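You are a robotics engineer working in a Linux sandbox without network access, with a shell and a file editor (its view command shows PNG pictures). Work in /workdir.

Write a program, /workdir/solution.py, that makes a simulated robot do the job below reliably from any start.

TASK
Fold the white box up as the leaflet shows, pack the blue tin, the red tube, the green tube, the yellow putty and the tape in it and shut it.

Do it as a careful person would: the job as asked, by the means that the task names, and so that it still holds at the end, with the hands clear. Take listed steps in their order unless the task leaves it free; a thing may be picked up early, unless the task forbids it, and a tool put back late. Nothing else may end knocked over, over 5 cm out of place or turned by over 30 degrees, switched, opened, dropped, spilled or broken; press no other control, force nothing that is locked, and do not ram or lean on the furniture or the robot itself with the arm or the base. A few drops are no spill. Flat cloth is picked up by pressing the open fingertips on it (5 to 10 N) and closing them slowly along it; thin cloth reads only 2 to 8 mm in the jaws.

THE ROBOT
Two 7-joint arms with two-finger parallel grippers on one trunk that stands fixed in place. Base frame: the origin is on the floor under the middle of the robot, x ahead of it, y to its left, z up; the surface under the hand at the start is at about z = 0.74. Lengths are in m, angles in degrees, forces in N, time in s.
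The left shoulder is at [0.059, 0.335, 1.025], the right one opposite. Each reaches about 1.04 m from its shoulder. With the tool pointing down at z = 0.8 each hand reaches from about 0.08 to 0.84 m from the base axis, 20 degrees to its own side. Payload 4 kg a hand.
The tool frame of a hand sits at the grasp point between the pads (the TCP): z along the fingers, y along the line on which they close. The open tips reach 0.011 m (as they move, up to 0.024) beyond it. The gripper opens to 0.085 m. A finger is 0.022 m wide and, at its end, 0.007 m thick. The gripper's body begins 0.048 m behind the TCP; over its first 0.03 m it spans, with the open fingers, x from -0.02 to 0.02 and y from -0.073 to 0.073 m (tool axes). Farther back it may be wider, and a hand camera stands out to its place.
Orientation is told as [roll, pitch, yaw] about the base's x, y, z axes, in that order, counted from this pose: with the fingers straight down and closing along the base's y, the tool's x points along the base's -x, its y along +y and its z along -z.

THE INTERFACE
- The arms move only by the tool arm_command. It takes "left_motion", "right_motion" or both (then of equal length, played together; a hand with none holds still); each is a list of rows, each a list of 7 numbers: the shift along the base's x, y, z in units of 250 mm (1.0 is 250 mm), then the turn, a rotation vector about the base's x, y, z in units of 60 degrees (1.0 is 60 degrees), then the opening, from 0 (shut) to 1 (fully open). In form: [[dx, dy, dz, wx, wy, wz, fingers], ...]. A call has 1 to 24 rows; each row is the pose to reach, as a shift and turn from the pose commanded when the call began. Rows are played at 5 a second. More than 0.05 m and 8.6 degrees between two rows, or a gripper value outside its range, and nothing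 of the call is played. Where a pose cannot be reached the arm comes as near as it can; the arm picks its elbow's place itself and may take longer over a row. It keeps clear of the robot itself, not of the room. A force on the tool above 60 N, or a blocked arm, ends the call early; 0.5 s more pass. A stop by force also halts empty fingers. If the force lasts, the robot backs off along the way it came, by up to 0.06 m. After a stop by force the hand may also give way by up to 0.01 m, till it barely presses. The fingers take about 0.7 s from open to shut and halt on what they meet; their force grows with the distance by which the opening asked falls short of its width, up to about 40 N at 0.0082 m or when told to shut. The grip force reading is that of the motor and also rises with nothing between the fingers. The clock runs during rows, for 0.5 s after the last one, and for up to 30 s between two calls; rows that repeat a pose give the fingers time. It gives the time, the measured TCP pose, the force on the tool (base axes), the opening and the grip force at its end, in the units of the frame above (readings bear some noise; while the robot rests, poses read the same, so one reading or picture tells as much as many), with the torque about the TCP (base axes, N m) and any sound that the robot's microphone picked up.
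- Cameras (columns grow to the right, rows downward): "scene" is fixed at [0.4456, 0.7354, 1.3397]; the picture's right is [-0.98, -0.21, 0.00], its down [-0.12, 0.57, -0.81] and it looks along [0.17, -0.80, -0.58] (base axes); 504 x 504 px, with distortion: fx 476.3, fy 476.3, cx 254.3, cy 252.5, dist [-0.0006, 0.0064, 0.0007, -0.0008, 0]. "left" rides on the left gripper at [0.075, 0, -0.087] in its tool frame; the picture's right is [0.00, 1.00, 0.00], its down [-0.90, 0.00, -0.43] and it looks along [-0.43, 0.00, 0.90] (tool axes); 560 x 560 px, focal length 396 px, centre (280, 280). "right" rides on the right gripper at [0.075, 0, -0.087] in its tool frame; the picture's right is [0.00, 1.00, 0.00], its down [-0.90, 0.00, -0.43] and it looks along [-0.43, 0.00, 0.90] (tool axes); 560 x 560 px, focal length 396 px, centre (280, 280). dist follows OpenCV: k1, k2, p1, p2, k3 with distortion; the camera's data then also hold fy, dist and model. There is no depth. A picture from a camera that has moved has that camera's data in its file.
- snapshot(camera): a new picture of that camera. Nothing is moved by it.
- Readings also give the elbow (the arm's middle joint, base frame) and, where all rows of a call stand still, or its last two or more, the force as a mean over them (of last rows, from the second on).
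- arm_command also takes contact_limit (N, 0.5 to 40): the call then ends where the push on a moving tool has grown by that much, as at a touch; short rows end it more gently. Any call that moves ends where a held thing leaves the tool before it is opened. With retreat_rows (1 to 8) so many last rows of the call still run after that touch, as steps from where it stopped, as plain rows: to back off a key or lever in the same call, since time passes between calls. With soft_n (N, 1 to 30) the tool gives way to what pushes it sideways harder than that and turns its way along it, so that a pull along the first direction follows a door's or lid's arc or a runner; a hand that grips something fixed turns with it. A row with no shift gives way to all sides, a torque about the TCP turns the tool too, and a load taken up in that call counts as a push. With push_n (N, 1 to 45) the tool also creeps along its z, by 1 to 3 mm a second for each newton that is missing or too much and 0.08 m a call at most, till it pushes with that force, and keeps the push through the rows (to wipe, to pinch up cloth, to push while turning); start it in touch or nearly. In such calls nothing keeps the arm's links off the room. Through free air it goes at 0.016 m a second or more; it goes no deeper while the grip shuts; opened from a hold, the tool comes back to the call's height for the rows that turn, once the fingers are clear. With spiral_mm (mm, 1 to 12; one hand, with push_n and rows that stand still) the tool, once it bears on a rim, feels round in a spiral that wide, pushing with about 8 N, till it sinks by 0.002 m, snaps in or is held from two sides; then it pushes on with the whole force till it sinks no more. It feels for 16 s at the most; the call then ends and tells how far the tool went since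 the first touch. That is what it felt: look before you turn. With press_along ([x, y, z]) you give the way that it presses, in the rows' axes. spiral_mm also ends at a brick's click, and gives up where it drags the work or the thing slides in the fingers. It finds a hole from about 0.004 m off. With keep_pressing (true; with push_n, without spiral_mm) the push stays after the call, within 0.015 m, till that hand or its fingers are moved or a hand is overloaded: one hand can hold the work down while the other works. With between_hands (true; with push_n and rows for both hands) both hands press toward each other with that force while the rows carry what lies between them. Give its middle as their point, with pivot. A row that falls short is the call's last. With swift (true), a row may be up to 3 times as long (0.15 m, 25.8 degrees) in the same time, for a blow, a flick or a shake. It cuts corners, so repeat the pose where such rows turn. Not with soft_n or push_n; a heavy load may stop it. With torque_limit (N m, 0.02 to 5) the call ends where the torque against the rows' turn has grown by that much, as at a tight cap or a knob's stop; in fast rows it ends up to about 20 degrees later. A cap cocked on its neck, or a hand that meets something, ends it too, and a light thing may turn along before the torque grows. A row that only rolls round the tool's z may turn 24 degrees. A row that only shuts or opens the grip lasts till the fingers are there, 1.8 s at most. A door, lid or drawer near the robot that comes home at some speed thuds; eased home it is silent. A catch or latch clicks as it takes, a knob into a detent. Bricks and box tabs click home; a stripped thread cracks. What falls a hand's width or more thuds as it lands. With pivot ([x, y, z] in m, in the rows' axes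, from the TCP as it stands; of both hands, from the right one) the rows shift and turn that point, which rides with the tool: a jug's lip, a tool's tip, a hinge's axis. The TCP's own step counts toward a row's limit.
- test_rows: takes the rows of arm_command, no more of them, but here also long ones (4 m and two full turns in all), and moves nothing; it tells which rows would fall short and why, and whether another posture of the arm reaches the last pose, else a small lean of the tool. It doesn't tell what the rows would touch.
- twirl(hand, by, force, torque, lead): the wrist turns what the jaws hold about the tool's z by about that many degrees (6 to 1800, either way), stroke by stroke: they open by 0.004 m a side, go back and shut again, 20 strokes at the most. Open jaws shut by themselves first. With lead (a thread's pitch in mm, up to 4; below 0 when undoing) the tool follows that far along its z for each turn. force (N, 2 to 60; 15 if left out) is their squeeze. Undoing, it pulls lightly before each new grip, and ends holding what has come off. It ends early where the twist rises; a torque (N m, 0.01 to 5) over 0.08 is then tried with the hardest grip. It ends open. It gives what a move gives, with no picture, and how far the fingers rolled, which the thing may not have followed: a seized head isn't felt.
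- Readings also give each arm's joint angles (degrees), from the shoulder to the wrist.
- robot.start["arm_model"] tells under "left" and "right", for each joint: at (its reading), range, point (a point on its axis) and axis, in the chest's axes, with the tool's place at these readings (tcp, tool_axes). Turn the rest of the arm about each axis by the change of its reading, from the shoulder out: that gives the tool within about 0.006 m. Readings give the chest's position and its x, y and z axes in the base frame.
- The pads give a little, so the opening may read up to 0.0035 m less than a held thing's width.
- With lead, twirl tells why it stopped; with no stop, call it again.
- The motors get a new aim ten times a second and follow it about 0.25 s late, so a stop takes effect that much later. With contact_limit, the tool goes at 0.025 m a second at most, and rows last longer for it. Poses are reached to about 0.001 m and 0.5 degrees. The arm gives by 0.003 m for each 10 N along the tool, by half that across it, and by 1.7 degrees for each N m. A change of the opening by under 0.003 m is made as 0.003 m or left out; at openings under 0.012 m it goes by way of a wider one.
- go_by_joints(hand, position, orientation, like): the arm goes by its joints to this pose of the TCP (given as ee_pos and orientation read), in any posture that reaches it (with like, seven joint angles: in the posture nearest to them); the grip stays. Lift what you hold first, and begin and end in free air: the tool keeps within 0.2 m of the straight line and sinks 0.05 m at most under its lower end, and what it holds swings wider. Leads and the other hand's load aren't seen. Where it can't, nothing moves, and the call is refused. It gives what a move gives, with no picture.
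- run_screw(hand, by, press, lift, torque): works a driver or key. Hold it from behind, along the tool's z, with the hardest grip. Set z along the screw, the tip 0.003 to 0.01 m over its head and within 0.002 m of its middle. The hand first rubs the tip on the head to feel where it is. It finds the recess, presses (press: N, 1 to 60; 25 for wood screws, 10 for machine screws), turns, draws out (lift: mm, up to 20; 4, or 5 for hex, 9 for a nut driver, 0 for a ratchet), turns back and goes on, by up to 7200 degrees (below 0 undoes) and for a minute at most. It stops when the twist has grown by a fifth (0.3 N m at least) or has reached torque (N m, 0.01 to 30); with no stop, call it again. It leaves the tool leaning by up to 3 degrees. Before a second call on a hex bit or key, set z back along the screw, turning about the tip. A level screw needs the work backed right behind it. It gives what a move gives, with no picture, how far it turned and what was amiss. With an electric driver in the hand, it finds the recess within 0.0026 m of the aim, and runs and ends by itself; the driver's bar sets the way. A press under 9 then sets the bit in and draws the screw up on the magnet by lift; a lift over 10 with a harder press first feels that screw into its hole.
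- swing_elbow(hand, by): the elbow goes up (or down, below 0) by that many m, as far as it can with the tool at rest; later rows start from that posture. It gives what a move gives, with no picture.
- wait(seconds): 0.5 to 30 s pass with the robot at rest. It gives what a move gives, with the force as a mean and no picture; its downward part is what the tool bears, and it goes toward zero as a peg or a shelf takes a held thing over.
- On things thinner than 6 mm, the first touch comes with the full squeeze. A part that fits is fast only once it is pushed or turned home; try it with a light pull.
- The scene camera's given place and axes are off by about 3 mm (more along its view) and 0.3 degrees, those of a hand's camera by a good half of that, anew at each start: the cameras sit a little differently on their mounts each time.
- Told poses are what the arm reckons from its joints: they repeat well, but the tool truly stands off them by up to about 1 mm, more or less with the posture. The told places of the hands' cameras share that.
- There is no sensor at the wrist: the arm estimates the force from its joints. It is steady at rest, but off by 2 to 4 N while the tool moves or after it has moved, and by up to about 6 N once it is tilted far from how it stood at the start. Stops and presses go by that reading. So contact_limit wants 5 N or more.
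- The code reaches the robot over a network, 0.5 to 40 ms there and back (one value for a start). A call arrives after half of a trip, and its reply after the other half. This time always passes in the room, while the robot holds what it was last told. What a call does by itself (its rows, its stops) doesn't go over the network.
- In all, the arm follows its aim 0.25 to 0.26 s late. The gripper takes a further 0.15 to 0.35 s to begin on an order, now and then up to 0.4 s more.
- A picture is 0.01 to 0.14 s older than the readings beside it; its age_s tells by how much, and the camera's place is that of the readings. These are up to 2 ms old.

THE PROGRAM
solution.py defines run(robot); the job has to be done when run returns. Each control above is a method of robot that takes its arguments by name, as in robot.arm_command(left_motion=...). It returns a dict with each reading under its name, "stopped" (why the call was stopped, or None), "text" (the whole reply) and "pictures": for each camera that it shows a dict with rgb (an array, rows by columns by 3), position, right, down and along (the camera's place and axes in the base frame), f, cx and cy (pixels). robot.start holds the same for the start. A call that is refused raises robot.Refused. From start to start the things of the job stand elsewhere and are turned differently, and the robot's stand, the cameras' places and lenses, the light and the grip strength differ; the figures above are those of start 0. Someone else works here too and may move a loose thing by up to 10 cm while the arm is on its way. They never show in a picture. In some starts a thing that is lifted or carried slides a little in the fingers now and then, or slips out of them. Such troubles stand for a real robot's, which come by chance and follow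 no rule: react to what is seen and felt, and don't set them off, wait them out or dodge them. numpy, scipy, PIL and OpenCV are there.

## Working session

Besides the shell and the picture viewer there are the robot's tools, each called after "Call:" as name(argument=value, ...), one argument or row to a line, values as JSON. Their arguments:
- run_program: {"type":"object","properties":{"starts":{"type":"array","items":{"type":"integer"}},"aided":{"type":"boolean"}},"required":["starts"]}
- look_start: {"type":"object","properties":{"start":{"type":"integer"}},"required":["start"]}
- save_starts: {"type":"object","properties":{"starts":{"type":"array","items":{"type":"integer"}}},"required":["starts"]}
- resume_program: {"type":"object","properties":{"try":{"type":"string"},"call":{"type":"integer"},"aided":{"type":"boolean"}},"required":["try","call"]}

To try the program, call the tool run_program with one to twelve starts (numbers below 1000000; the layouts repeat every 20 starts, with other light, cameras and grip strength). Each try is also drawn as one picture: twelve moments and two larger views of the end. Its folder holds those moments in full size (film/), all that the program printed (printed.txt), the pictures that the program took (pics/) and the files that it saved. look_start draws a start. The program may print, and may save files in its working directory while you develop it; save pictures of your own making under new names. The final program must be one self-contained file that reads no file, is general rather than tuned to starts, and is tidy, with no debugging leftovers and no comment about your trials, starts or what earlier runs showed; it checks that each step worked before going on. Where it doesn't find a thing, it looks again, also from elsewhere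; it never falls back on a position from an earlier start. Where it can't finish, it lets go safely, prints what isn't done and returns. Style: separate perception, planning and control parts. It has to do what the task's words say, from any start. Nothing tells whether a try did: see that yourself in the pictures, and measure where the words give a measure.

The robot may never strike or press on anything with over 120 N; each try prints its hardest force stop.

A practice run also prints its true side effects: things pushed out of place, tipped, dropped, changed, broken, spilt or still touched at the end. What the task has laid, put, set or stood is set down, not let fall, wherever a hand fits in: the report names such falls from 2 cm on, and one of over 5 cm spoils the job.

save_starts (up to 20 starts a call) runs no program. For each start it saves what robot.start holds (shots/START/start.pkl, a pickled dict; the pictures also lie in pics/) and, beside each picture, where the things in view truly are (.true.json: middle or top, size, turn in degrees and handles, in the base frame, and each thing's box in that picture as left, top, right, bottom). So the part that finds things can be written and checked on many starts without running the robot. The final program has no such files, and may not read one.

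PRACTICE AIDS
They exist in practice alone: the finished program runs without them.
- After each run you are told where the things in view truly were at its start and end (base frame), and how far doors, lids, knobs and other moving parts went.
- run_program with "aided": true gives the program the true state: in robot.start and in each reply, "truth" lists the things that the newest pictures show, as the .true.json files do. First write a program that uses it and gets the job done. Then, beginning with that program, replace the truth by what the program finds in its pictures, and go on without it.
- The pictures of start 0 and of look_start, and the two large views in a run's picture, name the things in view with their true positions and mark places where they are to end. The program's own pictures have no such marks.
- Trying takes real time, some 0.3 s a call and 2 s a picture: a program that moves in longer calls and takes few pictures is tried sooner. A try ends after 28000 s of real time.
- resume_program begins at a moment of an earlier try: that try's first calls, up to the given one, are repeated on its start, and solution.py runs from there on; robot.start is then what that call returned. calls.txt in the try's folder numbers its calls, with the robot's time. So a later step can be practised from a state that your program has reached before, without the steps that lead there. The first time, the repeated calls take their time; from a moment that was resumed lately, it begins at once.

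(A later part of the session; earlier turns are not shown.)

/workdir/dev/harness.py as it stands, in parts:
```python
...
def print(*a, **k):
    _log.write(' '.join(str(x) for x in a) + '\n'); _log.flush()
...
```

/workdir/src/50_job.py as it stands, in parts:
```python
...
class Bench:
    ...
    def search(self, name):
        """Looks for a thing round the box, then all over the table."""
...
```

```bash
cd /workdir; python3 dev/sum2.py 062_start178 062_start167 062_start170 062_start179 062_start173 062_start172| cut -c1-1100
```

```text
#### 062_start167
[blue 487] c bL DROP@502 (113,84,181.0) BACK~32 {u17 v-35 z11 y-180 t0 ~0} c bL c
[red 539] c rL DROP@554 . BACK~32 {u35 v-25 z28 y-3 t10 ~0} c rL c
[green 591] c gR DROP@608 <SHORT {'BACK': 28}> . BACK~28 {u-66 v85 z17 y4 t142 ~0} <RAKE R [-83 89 27] > [-98 116] call 631> <SHORT {'BACK': 8}> . BACK~0(8) {u-70 v93 z10 y9 t170 ~0} <RAKE R [-84 89 19] > [-63 110] call 658> . {u-50 v112 z10 y8 t170 ~0} <RAKE R [-73 110 19] > [-43 109] call 682> . {u-26 v113 z10 y9 t170 ~0} <RAKE R [-49 108 19] > [-19 115] call 709> . {u4 v120 z10 y7 t170 ~0} <RAKE R [-11 109 19] > [-10 139] call 733> . {u3 v136 z10 y8 t170 ~0} <RAKE R [-12 125 19] > [-11 155] call 759> . {u5 v161 z10 y6 t170 ~0} c gR c
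[yellow 801] c yR DROP@815 . {u-39 v107 z11 y4 t0 ~0} c yRPARK c c yR <MISHAP the yellow putty is not in the jaws call 862> . {u-155 v298 z8 y0 t0 ~0 p6} c yR c z11 err -2.8 -0.6 -1
[tape 909] c tR[0, 7]PARK c c tR DROP@938 . FBE=79(89) {u-48 v-14 z24 y-115 t90 ~90} <RAKE L [-49 -4 45] > [-42 -33] call 961> . FBE=79(89) {u-54 v-33 z24 y83 t90 ~89} <RAKE L [-59 -38 46] > [-37 -17] call 985> . FBE=79(89) {u-54 v-33 z24 y78 t90 ~89} <RAKE L [-59 -37 46] > [-38 -17] call 1010> . FBE=79(89) {u-50 v-15 z24 y-108 t90 ~89} <RAKE L [-53 -7 46] > [-38 -33] call 1035> . FBE=79(89) {u-50 v-15 z24 y-107 t90 ~89} <RAKE L [-53 -7 45] > [-38 -33] call 1059> . FBE=79(89) {u-49 v-14 z24 y-116 t90 ~89} <RAKE L [-50 -5 46] > [-42 -34] call 1083> . FBE=79(89) {u-49 v-14 z24 y-116 t90 ~89} <RAKE L [-50 -5 46] > [-42 -34] call 1107> . FBE=79(89) {u-49 v-13 z24 y-112 t90 ~88} <RAKE L [-52 -5 45] > [-37 -31] call 1131> . FBE=79(89) {u-48 v-13 z24 y-120 t90 ~88} <RAKE L [-49 -4 46] > [-41 -33] call 1155> . FBE=79(89) {u-48 v-13 z24 y-121 t90 ~88} <RAKE L [-48 -4 46] > [-41 -33] call 1179> . FBE=79(89) {u-47 v-13 z24 y-128 t90 ~89} <TROUBLE in pack : the tape is not in the box call 1203> . FBE=79(89)
[tape 1215] <RAKE L [-48 -3 46] > [-40 -32] call 1215> . FBE=79(89) {u-46 v-12 z24 y-133 t90 ~89} <RAKE L [-47 -3 46] > [-40 -32] call 1241> . FBE=79(89) {u-35 v-23 z22 y-177 t149 ~29}
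[check_packing 1265] . FBE=79(89)
[shut_lid 1282] <!! stopped in row 17 (right hand): the force on the tool passed its limit at 65 N> <TROUBLE in shut_lid : stopped in row 17 (right hand): the force on the tool passed its limit at 65 N call 1290 {'left': array([510.8, 182.6, 29.1, 271> <SHORT {'BACK': 8, 'LID': 42, 'FLAP': 54}> (118,96,182.8) BACK~12 LID=36(42) FLAP=62(54)
[shut_lid 1303] <!! stopped in row 22 (right hand): the force on the tool passed its limit at 62 N> <TROUBLE in shut_lid : stopped in row 22 (right hand): the force on the tool passed its limit at 62 N call 1310 {'left': array([513.6, 195.6, 28.8, 273> <SHORT {'BACK': 8, 'LID': 42, 'FLAP': 54}> (124,114,183.9) TOP=81(90) BACK~12 LID=35(42) FLAP=62(54)
[shut_lid 1323] <!! stopped in row 22 (right hand): the force on the tool passed its limit at 61 N> <TROUBLE in shut_lid : stopped in row 22 (right hand): the force on the tool passed its limit at 61 N call 1330 {'left': array([517 , 211.9, 29.3, 274.> <SHORT {'BACK': 8, 'LID': 42, 'FLAP': 54}> (129,134,184.3) TOP=80(90) INNER=100(90) BACK~12 LID=36(42) FLAP=62(54) <Stopped: stopped in row 22 (right hand): the force on the tool passed its limit at 61 N Not done: shut the lid>
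[end 1344]
#### 062_start170
[blue 469] c bL DROP@484 (129,83,180.8) BACK~32 {u-11 v-130 z9 y156 t180 ~0} c bL <!! stopped in row 5 (left hand): the held thing left the tool> <MISHAP stopped in row 5 (left hand): the held thing left the tool; the commanded pose is now the call 516 [-12 -129 54]> . BACK~32 {u-8 v-126 z9 y160 t180 ~0} c bL c
[red 553] c rL DROP@567 . BACK~32 {u20 v14 z10 y6 t10 ~0} <RAKE L [10 7 19] > [-11 28] call 590> . BACK~32 {u2 v25 z10 y9 t10 ~0} c rLg5 c
[green 629] c gR DROP@646 . BACK~32 {u-7 v68 z13 y0 t49 e[1 0 -3] ~0} <RAKE L [-18 62 19] > [3 40] call 669> . BACK~30 {u-5 v66 z10 y-2 t10 ~0} <RAKE L [-14 62 19] > [12 47] call 693> . BACK~30 {u19 v56 z10 y-4 t10 ~0} <RAKE L [10 59 19] > [-19 51] call 717> . BACK~30 {u-10 v47 z10 y-2 t10 ~0} <RAKE L [-34 45 19] > [-5 53] call 741> . BACK~30 {u18 v55 z10 y-3 t10 ~0} <RAKE L [10 57 19] > [-19 49] call 766> . BACK~30 {u-10 v46 z10 y-1 t10 ~0} <RAKE L [-33 43 19] > [-4 51] call 790> . BACK~30 {u19 v53 z10 y-0 t10 ~0} <RAKE L [10 52 19] > [-20 52] call 815> . BACK~30 {u-11 v52 z10 y-0 t10 ~0} <RAKE L [-36 52 19] > [-6 52] call 839> . BACK~30 {u19 v50 z10 y-1 t10 ~0} <RAKE L [11 50 19] > [-19 50] call 864> . BACK~30 {u-9 v49 z10 y-1 t10 ~0} <RAKE L [-34 47 19] > [-5 55] call 888> . BACK~30 {u18 v55 z10 y-1 t10 ~0} <RAKE L [9 56 19] > [-20 49] call 913> . BACK~30 {u-11 v45 z10 y-0 t10 ~0}
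[yellow 937] {u-211 v290 z8 y117 t0 ~0} yR DROP@966 . BACK~30 {u-66 v52 z36 y135 t74 e[2 0 3] ~72} <RAKE L [-75 56 66] > [-50 41] call 989> . BACK~30 {u-54 v42 z21 y-7 t148 ~30} <RAKE L [-56 50 39] > [-49 21] call 1013> . BACK~30 {u-44 v12 z19 y-11 t158 ~21} <RAKE L [-42 4 33] > [-49 33] call 1037> . BACK~30 {u-53 v41 z11 y-6 t180 ~0} <RAKE L [-63 41 17] > [-33 41] call 1061> . BACK~30 {u-27 v42 z11 y-6 t180 ~0} <RAKE L [-20 45 17] > [-46 30] call 1086> . BACK~30 {u-51 v27 z11 y-6 t180 ~0} c z11 err -3.4 -0.7 0 c z11 err -2.9 -0.5 0 yL c
[tape 1130] c tR DROP@1147 <SHORT {'BACK': 28}> . BACK~29 {u-53 v-13 z11 y103 t0 ~0} <RAKE L [-57 -6 18] > [-49 -35] call 1170> . BACK~29 {u-49 v-34 z11 y102 t0 e[1 0 5] ~0} <RAKE L [-52 -42 25] > [-45 -13] call 1194> . BACK~29 {u-47 v-19 z11 y100 t0 ~0} c tLg3 c
[check_packing 1234] .
[shut_lid 1252] <!! stopped in row 1 (right hand): the held thing left the tool> (128,85,178.9) BACK=87 LID=88 FLAP=90 <The box is folded, packed and shut.>
[end 1281]
#### 062_start172
[blue 476] c bL DROP@490 (111,82,180.9) BACK~32 {u-12 v-105 z9 y179 t0 ~0} {u-12 v-105 z9 y179 t0 ~0} bL c
[red 537] c rL DROP@552 . BACK~32 {u24 v7 z10 y5 t170 ~0} <RAKE L [12 -1 19] > [-3 25] call 575> . BACK~32 {u12 v21 z10 y9 t170 ~0} <RAKE L [3 14 19] > [-23 29] call 599> . BACK~32 {u-15 v41 z10 y7 t170 ~0} c rLg8 c
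[green 638] c gR DROP@655 . BACK~32 {u12 v64 z10 y-5 t4 ~0} c gL c
[yellow 693] c yR DROP@709 <SHORT {'BACK': 8}> . BACK~18(8) {u-98 v45 z22 y177 t90 ~89} <RAKE L [-92 45 46] > [-122 44] call 732> . BACK~18(8) {u-98 v45 z22 y177 t90 e[1 0 3] ~88} <RAKE L [-91 45 47] > [-121 45] call 756> . BACK~18(8) {u-98 v45 z22 y177 t90 ~89} <RAKE L [-92 45 46] > [-122 44] call 780> (114,80,182.1) BACK~19(8) {u-94 v45 z22 y176 t90 ~88} <RAKE L [-87 45 47] > [-117 46] call 804> . BACK~19(8) {u-94 v44 z22 y176 t90 ~88} <RAKE L [-87 44 46] > [-117 44] call 828> (127,74,186.4) BACK~20(8) {u-90 v46 z22 y180 t91 ~90}
[shift_tray 852] <~~ descent l [-44 -74 24] 0.3 from inner wall> (106,85,180.0) BACK~20(8) <RAKE L [-109 44 46] > [-139 43] call 866> . BACK~20(8) {u-117 v44 z22 y152 t90 STALE e[23 -0 -14] ~0} c z22 err 22.9 -0.1 34 yL c
[tape 907] c tR[0, 7]PARK c c tR DROP@937 . BACK~20(8) {u-105 v86 z9 y161 t0 ~0} c tR <MISHAP the tape is not in the jaws call 970> . BACK~20(8) {u-151 v175 z9 y154 t0 ~0 p6} c tR c
[check_packing 1019] . BACK~20(8)
[shut_lid 1037] . BACK=88 LID=92 FLAP=88 <The box is folded, packed and shut.>
[end 1065]
#### 062_start173
[blue 477] c bL DROP@491 (111,80,180.8) BACK~34 {u-36 v-124 z9 y149 t0 ~0} c bL c
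[red 529] c rL DROP@545 . BACK~34 {u22 v27 z10 y3 t10 ~0} c rLg5 c
[green 583] c gR DROP@600 . BACK~34 {u-16 v68 z13 y2 t46 e[-0 -0 -3] ~0} <TROUBLE in pack : the fingers cannot get at the green tube call 623> . BACK~34
[green 635] <TROUBLE in pack : the fingers cannot get at the green tube call 635> . BACK~34
[green 645] <TROUBLE in pack : the fingers cannot get at the green tube call 645> . BACK~34 <GAVE UP green u-16 v68 z13 y2 t46 call 655>
[yellow 655] {u-191 v421 z8 y-33 t0 ~0} yR DROP@682 . BACK~34 {u-48 v39 z11 y-2 t0 ~0} <RAKE L [-48 47 17] > [-49 17] call 705> . BACK~34 {u-48 v10 z11 y-2 t0 ~0} c yL {u-52 v39 z11 y-1 t0 e[1 -1 -3] ~0}
[tape 755] c tR <!! stopped in row 1 (right hand): the held thing left the tool> DROP@773 . BACK~34 {u-153 v221 z9 y-10 t0 ~0 p10} <RAKE R [-157 222 18] > [-187 221] call 820> . BACK~34 {u-164 v221 z9 y-10 t0 ~0} c tR c
[check_packing 858] .
[green 876] <RAKE L [-32 58 19] > [-32 88] call 876> <SHORT {'BACK': 20}> (122,64,174.4) BACK~26(20) {u-16 v68 z10 y-1 t10 ~0}
[shift_tray 900] <~~ descent l [-44 -74 24] 0.3 from inner wall> (107,86,180.0) <RAKE L [-31 59 19] > [-32 89] call 916> <SHORT {'BACK': 20}> (115,67,173.1) BACK~26(20) {u-18 v68 z10 y-0 t10 ~0}
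[shift_tray 942] <~~ descent l [-44 -74 24] 0.4 from inner wall> (106,85,180.0) <TROUBLE in pack : the fingers cannot get at the green tube call 958> <SHORT {'BACK': 20}> . BACK~26(20)
[check_packing 968] .
[green 985] <RAKE L [-33 58 19] > [-33 88] call 985> <SHORT {'BACK': 20}> (114,67,175.3) BACK~25(20) {u-19 v68 z10 y-0 t10 ~0}
[shift_tray 1009] <~~ descent l [-44 -74 24] 0.5 from inner wall> (106,85,180.3) TOP=82(90) <TROUBLE in pack : the fingers cannot get at the green tube call 1025> <SHORT {'BACK': 20}> . TOP=82(90) BACK~26(20)
[check_packing 1035] . TOP=82(90)
[green 1052] <RAKE L [-34 58 19] > [-34 88] call 1052> <SHORT {'BACK': 20}> (116,67,173.1) TOP=82(90) BACK~25(20) {u-21 v69 z10 y2 t10 ~0}
[shift_tray 1076] <~~ descent l [-44 -74 24] 0.4 from inner wall> (107,84,180.5) TOP=80(90) INNER=99(90) <TROUBLE in pack : the fingers cannot get at the green tube call 1092> <SHORT {'BACK': 20}> . TOP=80(90) INNER=99(90) BACK~25(20) <Stopped: the fingers cannot get at the green tube Not done: see that all is packed, shut the lid>
[end 1103]
#### 062_start178
 EXAM yellow u-141 v305 z8 y-9 t0 | err [-1 -0 0] t0 p3
[blue 550] c z9 err 2.6 1.8 0 bL <!! stopped in row 3 (left hand): the held thing left the tool> <MISHAP stopped in row 3 (left hand): the held thing left the tool; the commanded pose is now the call 560 [-175 -245 28]> (109,82,180.4) BACK~32 {u-174 v-245 z9 y0 t0 ~0} c bL c
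[red 598] c rL <!! stopped in row 3 (left hand): the held thing left the tool> <MISHAP stopped in row 3 (left hand): the held thing left the tool; the commanded pose is now the call 607 [-70 -256 36]> . BACK~32 {u-46 v-255 z8 y3 t10 ~0} c rL c
[green 644] c gR DROP@661 <SHORT {'BACK': 26}> . BACK~28 {u-74 v85 z17 y8 t161 ~0} <RAKE R [-92 84 28] > [-121 92] call 684> <SHORT {'BACK': 8}> . e[2.8 1.5 -0.7] BACK~1(8) {u-97 v87 z9 y13 t178 ~0} c gR c
[yellow 725] c yR DROP@738 . e[2.8 0.8 -0.7] {u-78 v98 z11 y-2 t1 ~0} c yRPARK c c yR {u-49 v39 z11 y1 t0 ~0}
[tape 804] c tR[0, 7]PARK c c tR DROP@837 . {u-48 v-20 z11 y-153 t0 ~0} c tLg5 c
[check_packing 874] .
[shut_lid 892] <!! stopped in row 23 (right hand): the force on the tool passed its limit at 62 N> <TROUBLE in shut_lid : stopped in row 23 (right hand): the force on the tool passed its limit at 62 N call 900 {'left': array([512.5, 184.5, 29.1, 272.> <SHORT {'BACK': 8, 'LID': 34, 'FLAP': 54}> (116,102,182.2) BACK~11 LID=28(34) FLAP=64(54)
[shut_lid 913] <!! stopped in row 23 (right hand): the force on the tool passed its limit at 63 N> <TROUBLE in shut_lid : stopped in row 23 (right hand): the force on the tool passed its limit at 63 N call 920 {'left': array([518.4, 200.7, 29.5, 272.> <SHORT {'BACK': 8, 'LID': 34, 'FLAP': 58}> (122,117,181.8) BACK~11 LID=28(34) FLAP=64(58)
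[shut_lid 933] <!! stopped in row 23 (right hand): the force on the tool passed its limit at 63 N> <TROUBLE in shut_lid : stopped in row 23 (right hand): the force on the tool passed its limit at 63 N call 940 {'left': array([524.7, 215.6, 29.4, 272 > <SHORT {'BACK': 8, 'LID': 34, 'FLAP': 58}> (128,134,181.3) TOP=82(90) BACK~11 LID=28(34) FLAP=64(58) <Stopped: stopped in row 23 (right hand): the force on the tool passed its limit at 63 N Not done: shut the lid>
[end 954]
#### 062_start179
[blue 478] c bL DROP@492 (108,79,179.9) BACK~32 {u-35 v-112 z9 y-172 t0 ~0} c bL <MISHAP the fingers did not get past the blue tin call 521> . BACK~32 {u-112 v-149 z9 y-171 t0 ~0 p6} c bL c
[red 568] c rL DROP@583 . BACK~32 {u13 v7 z10 y5 t10 ~0} <RAKE L [-1 -3 19] > [-9 26] call 606> . BACK~32 {u9 v17 z10 y4 t10 ~0} <RAKE L [-2 9 19] > [-23 31] call 630> . BACK~32 {u-10 v29 z10 y7 t10 ~0} c rL c
[green 669] c gR DROP@686 <SHORT {'BACK': 27}> . BACK~29 {u-83 v86 z16 y9 t37 e[2 1 6] ~22} <RAKE R [-96 83 28] > [-126 82] call 709> <SHORT {'BACK': 8}> . BACK~6 {u-98 v84 z9 y17 t4 ~0} c gR c
[yellow 750] c yR DROP@764 . {u-71 v107 z13 y177 t3 e[3 1 -4] ~0} c yRPARK c c yR {u-49 v38 z11 y-180 t0 ~0}
[tape 830] c tR DROP@846 . {u-23 v7 z25 y-108 t150 ~28 p8} <RAKE L [-16 10 42] > [-42 -5] call 887> . {u-31 v5 z21 y-102 t152 e[0 0 3] ~26} <RAKE L [-27 12 39] > [-42 -14] call 911> . {u-36 v3 z20 y-93 t155 e[0 1 3] ~25} <RAKE L [-32 9 38] > [-47 -17] call 935> . {u-40 v-1 z19 y-95 t158 e[1 0 3] ~23} <RAKE L [-38 7 37] > [-46 -22] call 959> . {u-40 v0 z11 y-98 t180 ~0} <RAKE L [-38 7 18] > [-46 -22] call 983> . {u-46 v-20 z11 y-96 t180 ~0} c tLg5 c
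[check_packing 1021] .
[yellow 1039] <RAKE L [-59 48 17] > [-44 22] call 1039> . {u-40 v16 z11 y178 t0 ~0} .
[shut_lid 1081] . BACK=87 LID=88 FLAP=90 <The box is folded, packed and shut.>
[end 1109]
```

```bash
cd /workdir && python3 dev/sum2.py 062_start161 062_start163 062_start164 062_start165 062_start168 062_start176 | python3 -c "
import sys,re
for l in sys.stdin:
    l=l.rstrip()
    l=re.sub(r' \. (BACK~\d+(\(\d+\))? )?',' ',l); l=re.sub(r'<RAKE (.) \[(.*?)\] > \[(.*?)\] call \d+>',r'R[\2>\3]',l)
    print(l if len(l)<640 else l[:470]+' ... '+l[-160:])
"
```

```text
#### 062_start161
[blue 457] c bL DROP@472 (110,83,180.2) BACK~32 {u18 v-36 z11 y1 t0 ~0} c bL c
[red 509] c rL DROP@522 {u-56 v-89 z8 y-176 t170 ~0} R[-40 -92 19>-40 -122] {u-58 v-107 z8 y-174 t170 ~0} R[-40 -98 19>-48 -127] {u-65 v-126 z8 y-173 t170 ~0} c rL c
[green 608] c gR DROP@626 <SHORT {'BACK': 27}> {u-75 v85 z16 y4 t143 e[0 -1 3] ~0} R[-95 86 28>-124 94] <SHORT {'BACK': 8}> {u-90 v89 z10 y6 t170 ~0} c gR c
[yellow 692] c yR DROP@706 {u-54 v53 z18 y3 t90 ~87} R[-54 54 36>-46 25] {u-45 v28 z18 y3 t90 e[0 -1 3] ~86} R[-45 37 37>-46 7] {u-46 v-2 z18 y3 t90 e[-0 -1 3] ~87} R[-46 7 37>-47 -23] {u-48 v-31 z18 y3 t90 e[-0 -1 4] ~87} R[-48 -38 38>-47 -8] {u-46 v-1 z18 y3 t90 e[-0 -1 3] ~87} R[-46 8 37>-47 -22] {u-48 v-29 z18 y2 t90 e[-0 -1 3] ~85} R[-48 -36 38>-47 -6] {u-49 v-1 z18 y2 t90 e[0 -1 3] ~87} R[-49 8 37>-49 -22] {u-51 v-28 z18 y2 t90 e[-1 -1 4] ~86} R[-50 -35 38>-50 ... -48 9 38>-49 -21] {u-50 v-26 z18 y2 t90 e[-0 -0 3] ~86} R[-50 -34 38>-49 -4] {u-50 v1 z18 y2 t90 ~89} R[-51 10 37>-51 -20] {u-52 v-26 z18 y1 t90 e[-0 -1 3] ~87}
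[tape 997] c tR[0, 7]PARK c c tR DROP@1027 {u-65 v18 z24 y-91 t90 ~88} R[-72 14 48>-46 28] (106,83,180.8) {u-66 v18 z24 y-91 t90 ~88} R[-73 16 49>-44 24] {u-66 v18 z24 y-91 t90 ~87} R[-73 16 49>-44 24] {u-66 v18 z24 y-91 t90 ~87} R[-73 16 49>-44 24] {u-66 v18 z24 y-91 t90 ~87} R[-73 16 49>-44 24] {u-66 v18 z24 y-91 t90 ~87} R[-73 16 49>-44 24] {u-65 v18 z24 y-91 t90 ~87} R[-73 16 49>-44 24] {u-65 v18 z24 y-91 t90 ~87} R[-73 16 49>-44 23] {u-65 v18 z24 y-91 t90 ~87} R[-73 16 49>-44 24] (103,81,180.3) {u-65 v18 z24 y-91 t90 ~87} R[-73 16 49>-44 24] {u-65 v18 z24 y-91 t90 ~87} <TROUBLE in pack : the tape is not in the box call 1300> .
[tape 1312] R[-73 16 49>-44 24] {u-65 v18 z24 y-91 t90 ~87} R[-73 16 50>-44 24] {u-66 v18 z24 y-91 t90 ~87} R[-73 16 49>-44 24] {u-66 v18 z24 y-91 t90 ~87} R[-73 16 49>-44 24] {u-66 v18 z24 y-91 t90 ~87} R[-73 16 49>-44 24] {u-66 v18 z24 y-91 t90 ~87} R[-73 16 50>-44 24] {u-66 v18 z24 y-91 t90 ~87} R[-73 16 49>-44 24] {u-66 v18 z24 y-91 t90 ~87} R[-73 16 49>-44 24]
[end 1501]
#### 062_start163
[blue 458] c bL DROP@472 (111,83,180.9) BACK~32 {u-8 v-7 z11 y5 t180 ~0} c bL c
[red 509] c rL DROP@523 {u23 v23 z10 y2 t10 ~0} c rLg5 c
[green 561] c gR DROP@578 {u-42 v61 z29 y-5 t37 e[-1 -0 4] ~25} R[-60 69 55>-39 47] {u-35 v61 z10 y-5 t10 ~0} R[-45 56 19>-24 35] {u-26 v54 z10 y-6 t10 ~0} R[-42 56 19>-13 48] {u-23 v54 z10 y-7 t10 ~0} R[-39 56 19>-10 48] {u-22 v55 z10 y-6 t10 ~0} R[-38 57 19>-9 49] {u8 v47 z10 y-6 t10 ~0} R[-0 49 19>-30 50] {u-24 v47 z10 y-5 t10 ~0} R[-48 50 19>-18 49] {u4 v48 z10 y-7 t10 ~0} R[-4 51 19>-34 51] {u-27 v49 z10 y-8 t10 ~0} R[-52 52 19>-22 51] {u2 v53 z10 y-11 t10 ~0} R[-6 58 19>-35 51] {u-26 v45 z10 y-6 t10 ~0} R[-50 46 19>-21 53] {u1 v49 z10 y-5 t10 ~0}
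[yellow 868] {u-239 v279 z8 y160 t0 ~0} yR[0, 7]PARK c c yR <!! stopped in row 9 (right hand): the held thing left the tool> DROP@911 {u-149 v124 z8 y179 t0 ~0 p6} c yL[0, 7]PARK c c yL {u-52 v28 z18 y171 t29 ~25}
[tape 991] c tR DROP@1010 {u-98 v-11 z21 y90 t90 ~87} R[-91 -10 47>-121 -10] {u-98 v-11 z21 y90 t90 e[1 -1 4] ~85} R[-91 -10 48>-121 -10] {u-98 v-11 z21 y90 t90 e[1 -1 3] ~85} R[-91 -10 47>-121 -10] {u-98 v-11 z21 y90 t90 ~86} R[-90 -10 47>-120 -10] {u-98 v-11 z21 y90 t90 e[1 -1 3] ~86} R[-91 -10 47>-121 -10] {u-97 v-11 z21 y90 t90 ~85} R[-90 -10 47>-120 -10] {u-97 v-10 z21 y90 t90 ~85} R[-90 -10 47>-120 -9] {u-97 v-11 z21 y91 t90 e[1 -1 3] ~85} R[-89 -10 48>-119 -1 ... 96 v-11 z21 y91 t90 e[1 -1 3] ~85} R[-89 -10 47>-119 -10] {u-96 v-11 z21 y91 t90 e[1 -1 3] ~85} <TROUBLE in pack : the tape is not in the box call 1297> BACK~31
[tape 1309] R[-89 -11 47>-119 -10] {u-96 v-11 z21 y91 t90 ~85} R[-88 -11 46>-118 -10] {u-96 v-11 z21 y91 t90 e[1 -1 3] ~85} R[-88 -11 47>-118 -11] {u-95 v-11 z21 y91 t90 e[1 -1 3] ~85} R[-88 -11 47>-118 -11] {u-94 v-12 z21 y91 t90 ~85} R[-87 -11 47>-117 -11] {u-94 v-12 z21 y91 t90 ~84} R[-87 -11 47>-117 -11] {u-94 v-11 z21 y91 t90 ~85} R[-87 -11 47>-117 -11] {u-94 v-11 z21 y91 t90 ~85} R[-87 -11 47>-117 -11] (118,85,178.5) BACK~31
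[end 1501]
#### 062_start164
[blue 475] c bL[0, -7]PARK c c bL DROP@504 (111,84,180.4) BACK=30 {u-40 v-30 z11 y179 t0 ~0} R[-46 -35 18>-20 -20] {u-16 v-16 z11 y176 t0 ~0} c bL c
[red 566] c rL DROP@580 {u21 v23 z10 y2 t10 ~0} c rLg5 c
[green 618] c gR DROP@634 {u-93 v83 z14 y-1 t121 e[2 -0 5] ~19} R[-110 84 23>-140 84] <SHORT {'BACK': 20}> {u-96 v88 z12 y1 t159 ~0} c gR c
[yellow 696] c yL[-18, 0]PARK c c yL DROP@726 <SHORT {'BACK': 20}> {u-69 v34 z24 y-75 t90 e[3 0 1] ~81} R[-79 34 48>-49 34] <SHORT {'BACK': 20}> {u-69 v34 z24 y-90 t90 ~85} R[-78 34 48>-48 34] <SHORT {'BACK': 20}> {u-69 v34 z24 y-90 t90 ~87} R[-78 34 47>-48 34] <SHORT {'BACK': 20}> {u-70 v34 z24 y-90 t90 ~84} R[-79 34 48>-49 34] <SHORT {'BACK': 20}> {u-69 v34 z24 y-90 t90 ~86} R[-78 34 48>-48 34] <SHORT {'BACK': 20}> {u-69 v34 z24 y-90 t90 ~84} R[-79 34 48>-49 34] < ... [-78 34 47>-48 34] <SHORT {'BACK': 20}> {u-70 v34 z24 y-90 t90 ~85} <TROUBLE in pack : the yellow putty is not in the box call 999> <SHORT {'BACK': 20}> BACK~24
[yellow 1011] R[-78 34 48>-48 34] <SHORT {'BACK': 20}> {u-70 v34 z24 y-90 t90 ~85} R[-78 34 48>-48 34] <SHORT {'BACK': 20}> {u-70 v34 z24 y-90 t90 ~84} R[-79 34 48>-49 34] <SHORT {'BACK': 25}> {u-69 v34 z24 y-90 t90 ~82} R[-79 35 48>-49 35] <SHORT {'BACK': 26}> {u-69 v34 z24 y-90 t90 ~82} R[-78 34 48>-48 34] <SHORT {'BACK': 20}> {u-69 v34 z24 y-89 t90 ~86} R[-78 34 47>-48 34] <SHORT {'BACK': 26}> {u-69 v34 z24 y-90 t90 ~84} R[-78 35 48>-48 35] <SHORT {'BACK': 26}> { ... -78 35 48>-48 35] <SHORT {'BACK': 26}> {u-69 v35 z24 y-90 t90 ~84} <TROUBLE in pack : the yellow putty is not in the box call 1312> <SHORT {'BACK': 26}> BACK~24
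[yellow 1324] R[-78 35 48>-48 35] <SHORT {'BACK': 26}> {u-69 v35 z24 y-90 t90 ~85} R[-78 35 48>-48 35] <SHORT {'BACK': 26}> {u-69 v35 z24 y-90 t90 ~85} R[-77 35 48>-47 35] <SHORT {'BACK': 20}> {u-69 v34 z24 y-89 t90 ~83} R[-78 34 48>-48 34] <SHORT {'BACK': 25}> {u-69 v35 z24 y-90 t90 ~85} R[-78 35 48>-48 35] <SHORT {'BACK': 26}> {u-69 v35 z24 y-90 t90 ~84} R[-78 35 48>-48 35] <SHORT {'BACK': 27}> {u-69 v35 z24 y-90 t90 ~85} R[-78 35 48>-48 35] <SHORT {'BACK': 27}> {u-69 v35 z24 y-90 t90 ~85} R[-78 35 48>-48 35]
[end 1501]
#### 062_start165
[blue 489] c bL DROP@504 (109,79,180.4) e[1.1 3.3 -0.1] BACK~32 {u-27 v-124 z9 y-25 t0 ~0} c bL c z11 err 0.1 2.6 -0
[red 542] c rL DROP@556 e[1 3.2 -0 ] BACK~32 {u23 v26 z10 y1 t10 ~0} c rLg8 c
[green 594] c z8 err -3.1 -0.0 1 gR DROP@610 e[0.9 3 -0 ] BACK~32 {u-29 v68 z11 y8 t29 ~0} R[-43 57 19>-35 28] e[0.9 2.7 0 ] BACK~30 {u-29 v68 z10 y3 t10 ~0} R[-45 57 19>-45 27] e[1 2.6 0 ] BACK~30 {u-30 v67 z10 y3 t10 ~0} R[-43 57 19>-36 27] e[0.9 3.1 -0.1] BACK~30 {u-29 v67 z10 y3 t10 ~0} R[-43 57 19>-35 27] {u-29 v66 z10 y3 t10 ~0} R[-43 56 19>-36 27] e[1.2 2.8 -0.1] BACK~30 {u-30 v67 z10 y4 t10 ~0} R[-43 56 19>-36 27] e[1.2 2.7 -0.1] BACK~30 {u-30 v67 z10 y4 t10 ... 0 ~0} R[-47 56 19>-47 26] e[0.8 2.9 -0.1] BACK~30 {u-32 v67 z10 y4 t10 ~0} <TROUBLE in pack : the green tube is not in the box call 897> e[1.1 3.1 -0.2] BACK~30
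[green 909] R[-46 57 19>-38 28] e[1.3 2.9 0 ] BACK~30 {u-32 v68 z10 y3 t4 ~0} R[-48 57 19>-48 27] e[1 2.8 -0.2] BACK~29 {u-32 v67 z10 y2 t10 ~0} R[-46 57 19>-38 28] <SHORT {'BACK': 27}> e[1 3.2 -0.1] BACK~28 {u-33 v64 z10 y1 t10 ~0} R[-46 55 19>-39 26] <SHORT {'BACK': 26}> e[0.9 3.4 -0.4] BACK~28 {u-33 v67 z10 y-0 t10 ~0} R[-49 57 19>-49 27] <SHORT {'BACK': 27}> e[1 3.1 -0.2] BACK~28 {u-33 v63 z10 y-1 t10 ~0} R[-47 54 19>-39 25] <SHORT {'BACK': 27}> e[1.1 3.3 -0.1]  ... 0} R[-49 57 19>-49 27] <SHORT {'BACK': 28}> e[0.8 2.6 -0.1] BACK~28 {u-33 v64 z10 y-0 t10 ~0} R[-46 59 19>-20 44] <SHORT {'BACK': 28}> {u-10 v54 z10 y-1 t10 ~0}
[yellow 1103] c c yR DROP@1126 <SHORT {'BACK': 28}> e[0.8 2.7 -0 ] BACK~28 {u-51 v33 z19 y-1 t37 ~33} R[-52 39 35>-52 9] <SHORT {'BACK': 27}> e[0.9 3.3 -0.1] BACK~28 {u-51 v4 z11 y-14 t0 ~0} {u-51 v4 z11 y-14 t0 ~0} yL {u-45 v35 z19 y-1 t37 ~31}
[tape 1210] c tR DROP@1226 <SHORT {'BACK': 28}> e[1.1 2.6 -0.1] BACK~28 {u-149 v23 z9 y-138 t180 ~0 p6} c tL c
[check_packing 1273] .
[shut_lid 1291] (110,85,182.2) BACK=87 LID=92 FLAP=88 <The box is folded, packed and shut.>
[end 1319]
#### 062_start168
 EXAM yellow u-193 v172 z8 y-83 t0 | err [-0 -2 0] t0 p3
[blue 522] c bL DROP@537 (112,82,180.7) BACK~32 {u18 v-35 z11 y177 t0 ~0} c bL c
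[red 574] c rL DROP@588 {u32 v-35 z28 y0 t10 e[-1 -0 4] ~0} c rLg8 c
[green 625] c z8 err -3.2 0.7 0 gR DROP@641 {u-6 v66 z11 y-2 t31 ~0} R[-16 61 19>5 40] {u-4 v62 z10 y-1 t10 ~0} R[-14 69 19>-35 48] {u-25 v48 z10 y-2 t10 ~0} R[-49 48 19>-19 48] {u4 v44 z10 y-1 t10 ~0} R[-4 43 19>-32 50] {u-23 v52 z10 y-1 t10 ~0} R[-47 52 19>-17 52] {u5 v49 z10 y-0 t10 ~0} R[-3 50 19>-33 50] {u-25 v50 z10 y-0 t10 ~0} R[-49 51 19>-19 51] <SHORT {'BACK': 28}> {u6 v50 z10 y-0 t10 ~0} R[-2 49 19>-32 50] {u-24 v49 z10 y-0 t10 ~0} R[-47 49 19>-17 49] {u6 v47 z10 y2 t10 ~0} R[-2 47 19>-32 47] <SHORT {'BACK': 29}> {u-24 v47 z10 y2 t10 ~0} R[-47 47 19>-17 47] {u6 v47 z10 y3 t10 ~0}
[yellow 934] c yR DROP@950 {u-49 v50 z21 y-20 t149 ~27} R[-48 59 37>-48 29] {u-50 v47 z11 y-19 t180 ~0} R[-50 56 17>-50 26] {u-51 v20 z11 y-18 t180 ~0} c yL c
[tape 1035] c tR DROP@1051 {u-101 v28 z21 y-89 t90 ~86} R[-93 29 46>-123 28] <SHORT {'BACK': 28}> {u-101 v28 z21 y-90 t90 ~86} R[-93 29 47>-123 29] <SHORT {'BACK': 28}> {u-101 v28 z21 y-89 t90 ~86} R[-93 29 46>-123 29] {u-101 v28 z21 y-89 t90 ~86} R[-93 29 46>-123 28] <SHORT {'BACK': 28}> {u-101 v28 z21 y-89 t90 ~86} R[-93 29 46>-123 29] {u-101 v28 z21 y-89 t90 ~86} R[-93 29 46>-123 28] {u-101 v28 z21 y-89 t90 ~86} R[-92 29 46>-122 28] {u-101 v28 z21 y-89 t90 ~86} R ... 01 v27 z21 y-89 t90 ~86} R[-93 28 47>-123 28] {u-101 v28 z21 y-89 t90 ~86} <TROUBLE in pack : the tape is not in the box call 1338> <SHORT {'BACK': 29}> BACK~29
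[tape 1350] R[-92 28 46>-122 28] {u-100 v28 z21 y-89 t90 ~86} R[-92 29 47>-122 28] {u-100 v27 z21 y-89 t90 ~86} R[-92 28 46>-122 28] {u-100 v27 z21 y-89 t90 ~85} R[-92 28 47>-122 28] {u-100 v27 z21 y-89 t90 ~86} R[-92 28 47>-122 28] {u-100 v27 z21 y-89 t90 ~86} R[-92 28 46>-122 28] {u-100 v27 z21 y-89 t90 ~85} R[-92 28 47>-122 28]
[end 1501]
#### 062_start176
[blue 516] c bR DROP@532 (108,85,180.2) BACK~32 {u-101 v38 z36 y-180 t60 ~61} R[-92 39 73>-122 39] <TROUBLE in pack : the blue tin is not to be seen call 622> BACK~32
[blue 632] <TROUBLE in pack : the blue tin is not to be seen call 691> BACK~32
[blue 701] <TROUBLE in pack : the blue tin is not to be seen call 760> <GAVE UP blue u-122 v38 z37 y0 t90 call 770>
[red 770] c rR DROP@786 (101,85,180.5) BACK~32 {u-34 v37 z10 y-31 t10 ~0} c rLg3 c
[green 823] c gL DROP@836 (104,84,181.7) BACK~32 {u15 v39 z10 y3 t10 ~0} R[7 36 19>-21 45] {u-12 v48 z10 y2 t10 ~0} R[-36 49 19>-6 48] {u15 v46 z10 y3 t10 ~0} R[7 46 19>-23 47] {u-17 v47 z10 y3 t10 ~0} R[-40 48 19>-10 47] {u9 v46 z10 y4 t10 ~0} R[2 45 19>-28 46] {u-20 v47 z10 y4 t10 ~0} R[-43 44 19>-14 51] {u10 v53 z10 y5 t10 ~0} R[2 54 19>-27 47] {u-17 v46 z10 y5 t10 ~0} R[-40 43 19>-11 50] {u-11 v45 z10 y6 t10 ~0} R[-34 42 19>-4 49] {u-7 v44 z10 y6 t10 ~0} R[-14 40 19>-43 49] {u-34 v53 z10 y6 t10 ~0} R[-58 52 19>-28 51] {u-7 v52 z10 y6 t10 ~0}
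[yellow 1131] c yL DROP@1143 {u-50 v20 z18 y9 t90 ~90} R[-51 29 36>-44 -0] {u-42 v-7 z18 y9 t90 ~88} R[-45 3 37>-38 -27] {u-37 v-32 z18 y8 t90 ~87} R[-35 -39 37>-42 -10] {u-44 v-6 z18 y9 t90 ~87} R[-46 3 37>-39 -26] {u-38 v-32 z18 y9 t90 ~86} R[-36 -38 37>-43 -9] {u-43 v-7 z18 y9 t90 e[0 -2 3] ~87} R[-46 3 37>-39 -26] {u-37 v-34 z18 y9 t90 ~86} R[-35 -40 37>-42 -11] {u-43 v-7 z18 y9 t90 ~87} R[-46 3 37>-39 -27] {u-38 v-34 z18 y9 t90 ~86} R[-36 -40 37>-43 -11] {u-44 v-8 z18 y9 t90 ~88} R[-46 1 37>-39 -28] {u-38 v-34 z18 y9 t90 ~86} R[-36 -40 36>-43 -11] {u-44 v-7 z18 y9 t90 ~87}
[tape 1430] c tL DROP@1442 {u-48 v-50 z25 y-15 t122 ~55} R[-55 -52 50>-28 -38] {u-27 v-39 z24 y-14 t90 ~90} R[-35 -42 49>-9 -28]
[end 1501]
```

```bash
cd /workdir && ls runs/062_start161 runs/062_start161/film; cat runs/062_start161/calls.txt | sed -n 470,476p | cut -c1-200; for s in 161 163 164 165 167 168 170 173 178; do grep -h "DROP" runs/062_start$s/log.txt | sed "s/^/$s/" | cut -c1-90; done; grep -l "held thing left.*\|MISHAP" runs/0[45]*/log.txt | head -30
```

```text
runs/062_start161:
calls.txt
film
film.png
jlog.pkl
log.txt
looks.pkl
pics
printed.txt
solution.py
states.pkl

runs/062_start161/film:
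00_0s.png
01_63s.png
02_141s.png
03_227s.png
04_489s.png
05_753s.png
06_996s.png
07_1224s.png
08_1603s.png
09_1915s.png
10_2370s.png
11_2573s.png
470 917.9 s arm_command
471 919.4 s wait
472 919.4 s snapshot
473 921.3 s arm_command
474 922.2 s arm_command
475 924.0 s arm_command
476 925.1 s arm_command
161  DROP [ 18. -35.  54.] -> blue u18 v-36 z11 y1 t0 call 472
161  DROP [-26. -71.  62.] -> red u-57 v-88 z8 y-176 t170 call 522
161  DROP [-88.  74.  62.] -> green u-75 v85 z16 y4 t143 call 626
161  DROP [-63.  69.  62.] -> yellow u-54 v53 z18 y3 t90 call 706
161  DROP [-73.  17.  61.] -> tape u-65 v18 z24 y-91 t90 call 1027
163  DROP [ -2. -54.  54.] -> blue u-8 v-7 z11 y5 t180 call 472
163  DROP [ 6. 17. 54.] -> red u23 v23 z10 y2 t10 call 523
163  DROP [-69.  71.  62.] -> green u-41 v61 z29 y-5 t37 call 578
163  DROP [-108.   69.   62.] -> yellow u-149 v124 z8 y179 t0 call 911
163  DROP [-90.  25.  61.] -> tape u-98 v-11 z21 y90 t90 call 1010
164  DROP [-67. -48.  54.] -> blue u-57 v-41 z58 y-174 t1 call 504
164  DROP [ 6. 17. 54.] -> red u21 v24 z10 y2 t10 call 580
164  DROP [-107.   78.   62.] -> green u-94 v84 z14 y-1 t121 call 634
164  DROP [-76.  36.  62.] -> yellow u-69 v35 z24 y-75 t90 call 726
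165  DROP [  -3. -102.   54.] -> blue u-27 v-121 z9 y-25 t0 call 504
165  DROP [ 6. 17. 54.] -> red u23 v26 z10 y1 t10 call 556
165  DROP [-41.  65.  62.] -> green u-29 v68 z11 y8 t29 call 610
165  DROP [-49.  39.  62.] -> yellow u-51 v33 z19 y-1 t37 call 1126
165  DROP [-98.  34.  61.] -> tape u-149 v24 z9 y-138 t180 call 1226
167  DROP [ 18. -35.  54.] -> blue u17 v-35 z11 y-180 t0 call 502
167  DROP [  4. -42.  62.] -> red u35 v-25 z28 y-3 t10 call 554
167  DROP [-78.  72.  62.] -> green u-66 v84 z17 y4 t142 call 608
167  DROP [-39. 106.  62.] -> yellow u-39 v107 z11 y4 t0 call 815
167  DROP [-62.   7.  61.] -> tape u-48 v-14 z24 y-115 t90 call 938
168  DROP [ 18. -35.  54.] -> blue u18 v-35 z11 y178 t0 call 537
168  DROP [  7. -50.  62.] -> red u32 v-35 z28 y0 t10 call 588
168  DROP [-22.  61.  61.] -> green u-7 v66 z11 y-2 t31 call 641
168  DROP [-66.  48.  62.] -> yellow u-49 v51 z21 y-20 t149 call 950
168  DROP [-90.  25.  61.] -> tape u-102 v30 z21 y-90 t90 call 1051
170  DROP [ -1. -91.  54.] -> blue u-9 v-129 z9 y157 t180 call 484
170  DROP [ 6.  8. 54.] -> red u20 v14 z10 y6 t10 call 567
170  DROP [-22.  61.  61.] -> green u-7 v68 z13 y1 t49 call 646
170  DROP [-74.  52.  62.] -> yellow u-66 v52 z36 y135 t74 call 966
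170  DROP [-56. -12.  61.] -> tape u-55 v-11 z11 y103 t0 call 1147
173  DROP [ -45. -108.   54.] -> blue u-36 v-120 z9 y149 t0 call 491
173  DROP [ 6. 17. 54.] -> red u22 v27 z10 y3 t10 call 545
173  DROP [-32.  63.  62.] -> green u-16 v68 z13 y2 t46 call 600
173  DROP [-49.  39.  62.] -> yellow u-48 v39 z11 y-2 t0 call 682
173  DROP [-107.   44.   61.] -> tape u-150 v226 z9 y-11 t0 call 773
178  DROP [-88.  74.  62.] -> green u-73 v85 z17 y7 t161 call 661
178  DROP [-78.  98.  62.] -> yellow u-78 v98 z11 y-2 t1 call 738
178  DROP [-47. -21.  61.] -> tape u-47 v-20 z11 y-153 t0 call 837
runs/040_start2/log.txt
runs/043_start2/log.txt
runs/045_start2/log.txt
runs/046_start0/log.txt
runs/046_start14/log.txt
runs/046_start2/log.txt
runs/049_start16/log.txt
runs/049_start5/log.txt
runs/049_start8/log.txt
runs/050_start18/log.txt
runs/052_start101/log.txt
runs/052_start104/log.txt
runs/052_start107/log.txt
runs/052_start110/log.txt
runs/052_start115/log.txt
runs/052_start119/log.txt
runs/055_start120/log.txt
runs/055_start123/log.txt
runs/055_start130/log.txt
runs/055_start131/log.txt
runs/055_start132/log.txt
runs/055_start133/log.txt
runs/055_start134/log.txt
runs/055_start137/log.txt
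runs/059_start142/log.txt
runs/059_start149/log.txt
```

```bash
cd /workdir && python3 - <<'EOF'
import glob,re
for f in sorted(glob.glob('runs/0[456]*/log.txt')):
    L=open(f).read().split('\n'); n=sum('carry ' in l for l in L); out=[]
    last=None
    for i,l in enumerate(L):
        m=re.match(r'    carry (\w+).*call (\d+)',l)
        if m: last=(m.group(1),int(m.group(2)),i)
        if last and i-last[2]<5 and ('held thing left' in l and '!!' in l or 'slipped' in l):
            row=re.search(r'row (\d+)',l); nxt=' '.join(L[i+1:i+2]); c=re.search(r'call (\d+) ?(\[.*?\])?',nxt if 'call' not in l else l)
            out.append('%s row%s +%s %s'%(last[0],row and row.group(1),c and int(c.group(1))-last[1],c and c.group(2) or ''))
    if n: print(f.split('/')[1],n,out)
EOF
```

```text
046_start0 6 []
046_start14 8 []
046_start2 6 []
047_start18 4 []
047_start2 1 []
049_start16 10 []
049_start18 11 []
049_start5 7 []
049_start8 8 []
052_start101 7 []
052_start104 10 ['blue row5 +5 ', 'blue row3 +4 ', 'red row1 +5 ']
052_start107 9 []
052_start110 7 ['green row9 +5 ']
052_start115 3 []
052_start119 6 []
055_start120 8 ['yellow row5 +5 ', 'tape row15 +5 ']
055_start122 6 []
055_start123 8 []
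055_start126 2 []
055_start129 7 []
055_start130 6 []
055_start131 7 ['yellow row15 +5 ']
055_start132 9 []
055_start133 8 ['tape row11 +5 ']
055_start134 9 []
055_start135 3 []
055_start137 6 []
059_start140 7 []
059_start142 12 ['blue row5 +4 ', 'red row13 +None ']
059_start146 10 []
059_start149 9 []
059_start151 12 []
059_start155 12 []
060_start140 125 ['red rowNone +5 [ 6. 17. 34.]', 'green row1 +5 [-132.  399.   34.]', 'yellow row6 +5 [-225.  344.   34.]', 'yellow row1 +5 [-223.  345.   34.]', 'tape row1 +5 [-243.  250.   32.]', 'tape row6 +5 [-243.  250.   31.]']
061_start140 11 []
062_start161 10 []
062_start163 11 ['yellow row9 +10 ']
062_start164 10 []
062_start165 11 []
062_start167 15 []
062_start168 11 []
062_start170 11 ['blue row5 +4 [ -12. -129.   54.]']
062_start172 13 []
062_start173 11 ['tape row1 +11 ']
062_start176 10 []
062_start178 16 ['blue row3 +4 [-175. -245.   28.]', 'red row3 +4 [ -70. -256.   36.]']
062_start179 13 []
```

```bash
cd /workdir && for r in 052_start110 055_start120 055_start131 055_start133 059_start142; do echo "## $r $(tail -1 runs/$r/calls.txt)"; grep -n -B2 -A7 "!! stopped.*held thing left" runs/$r/log.txt | awk '/carry/{on=1} on' | cut -c1-170 | head -22; done
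```

```text
## 052_start110 637 1163.4 s snapshot
46-    carry green tube right turn 180 lean [0. 0.] gap 12 to [358.6  29.1   0.3] call 506
47-    width 22.7
48:   !! stopped in row 9 (right hand): the held thing left the tool; the commanded pose is now the measured one
49-  TROUBLE in pack : stopped in row 9 (right hand): the held thing left the tool; the commanded pose is now the measured one call 511 {'left': array([359.4, 469.4, 170.
50-  look true 131 83 180.1/0 err [0.6 1.4 0.2]  t=993
51-== pack green tube call 524
52-    close right green tube 489 -368 0 z8 err -2.0 0.1 -1 views 3
53-    close right green tube 489 -368 0 z8 err -1.9 -0.2 -1 
54-    carry green tube right turn 180 lean [0. 0.] gap 12 to [358.7  29.2   0.3] call 543
55-    width 22.7
## 055_start120 652 1197.1 s snapshot
50-    carry yellow putty right turn 0 lean [0. 0.] gap 12 to [561.   45.6 180.3] call 516
51-    width 32.0
52:   !! stopped in row 5 (right hand): the held thing left the tool; the commanded pose is now the measured one
53-  TROUBLE in pack : stopped in row 5 (right hand): the held thing left the tool; the commanded pose is now the measured one call 521 {'left': array([508.9, 469.6, 169.
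54-  look true 113 83 180.5/0 err [0.4 0.8 0.2]  t=1019
55-== pack yellow putty call 534
56-    close right yellow putty 641 -334 -127 z8 err 0.8 -0.8 0 
57-    carry yellow putty right turn 180 lean [0. 0.] gap 12 to [561.5  45.7   0.7] call 540
58-    width 32.0
59-    close right yellow putty 562 44 -180 z11 err -1.0 0.6 0 views 4
--
62-    carry tape right turn 180 lean [0. 0.] gap 12 to [558.7 105.7   0.7] call 567
63-    width 44.0
64:   !! stopped in row 15 (right hand): the held thing left the tool; the commanded pose is now the measured one
65-  TROUBLE in pack : stopped in row 15 (right hand): the held thing left the tool; the commanded pose is now the measured one call 572 {'left': array([509.1, 470. , 169
66-  look true 113 82 180.0/0 err [0.7 0.7 0.3]  t=1090
67-== pack tape call 585
68-    close right tape 662 -69 -9 z9 err 0.9 -0.5 0 views 4
69-    close right tape 662 -69 -9 z9 err 1.1 -0.2 0 
70-    carry tape right turn 0 lean [0. 0.] gap 12 to [559.7 104.3 180.3] call 607
71-    width 45.2
## 055_start131 635 1142.8 s snapshot
51-    carry yellow putty right turn 180 lean [0. 0.] gap 12 to [508.9  46.5   0.2] call 529
52-    width 32.1
53:   !! stopped in row 15 (right hand): the held thing left the tool; the commanded pose is now the measured one
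54-  TROUBLE in pack : stopped in row 15 (right hand): the held thing left the tool; the commanded pose is now the measured one call 534 {'left': array([459.8, 469.7, 169
55-  look true 110 84 180.7/0 err [ 1.3  1.5 -0.1]  t=1013
56-== pack yellow putty call 547
57-    close right yellow putty 611 -262 53 z8 err 0.4 -0.1 0 views 4
58-    close right yellow putty 611 -262 53 z8 err 0.3 0.5 -0 
59-    carry yellow putty right turn 0 lean [0. 0.] gap 12 to [509.6  46.8 180.6] call 569
60-    width 32.1
## 055_start133 633 1157.0 s snapshot
60-    carry tape right turn 180 lean [0. 0.] gap 12 to [556.5 105.5   0.2] call 557
61-    width 43.7
62:   !! stopped in row 11 (right hand): the held thing left the tool; the commanded pose is now the measured one
63-  TROUBLE in pack : stopped in row 11 (right hand): the held thing left the tool; the commanded pose is now the measured one call 562 {'left': array([507.8, 470. , 170
64-  look true 111 82 179.8/0 err [ 0.8  1.6 -0.5]  t=1062
65-== pack tape call 575
66-    close right tape 661 -397 1 z9 err -0.3 0.0 0 
67-    close right tape 661 -397 1 z9 err -0.0 0.5 0 
68-    carry tape right turn 180 lean [0. 0.] gap 12 to [557.9 103.6  -0.7] call 588
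69-    width 43.9
## 059_start142 777 1332.9 s snapshot
46-    carry blue tin left turn 0 lean [0. 0.] gap 8 to [558.5  16.  180. ] call 537
47-    width 50.2
48:   !! stopped in row 5 (right hand): the held thing left the tool; the commanded pose is now the measured one
49-  TROUBLE in pack : stopped in row 5 (right hand): the held thing left the tool; the commanded pose is now the measured one call 541 
50-  look true 130 83 180.2/0 err [ 1.   0.9 -0.4]  t=1018
51-== pack blue tin call 554
52-    close left blue tin 510 16 150 z9 err -1.0 0.3 0 
53-    carry blue tin left turn 180 lean [0. 0.] gap 8 to [558.5  16.  360. ] call 560
54-    width 50.2
55-    close left blue tin 559 16 179 z9 err -1.0 0.4 0 
--
62-    carry red tube right turn 180 lean [0. 0.] gap 12 to [357.5  67.4  -0.2] call 594
63-    width 22.4
64:   !! stopped in row 13 (left hand): the held thing left the tool; the commanded pose is now the measured one
65-  DROP from [ 6. 17. 63.] -> red tube at u-116 v411 z8 yaw 19 tilt 10
66-  look true 130 84 180.2/0 err [ 0.7  0.8 -0.3]  t=1108
67-== pack red tube call 615
68-    close right red tube None views 4
69-    close right red tube 494 -327 19 z8 err -0.8 0.7 -0 
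70-    carry red tube right turn 180 lean [0. 0.] gap 12 to [357.2  67.4  -0.1] call 649
71-    width 22.4
```

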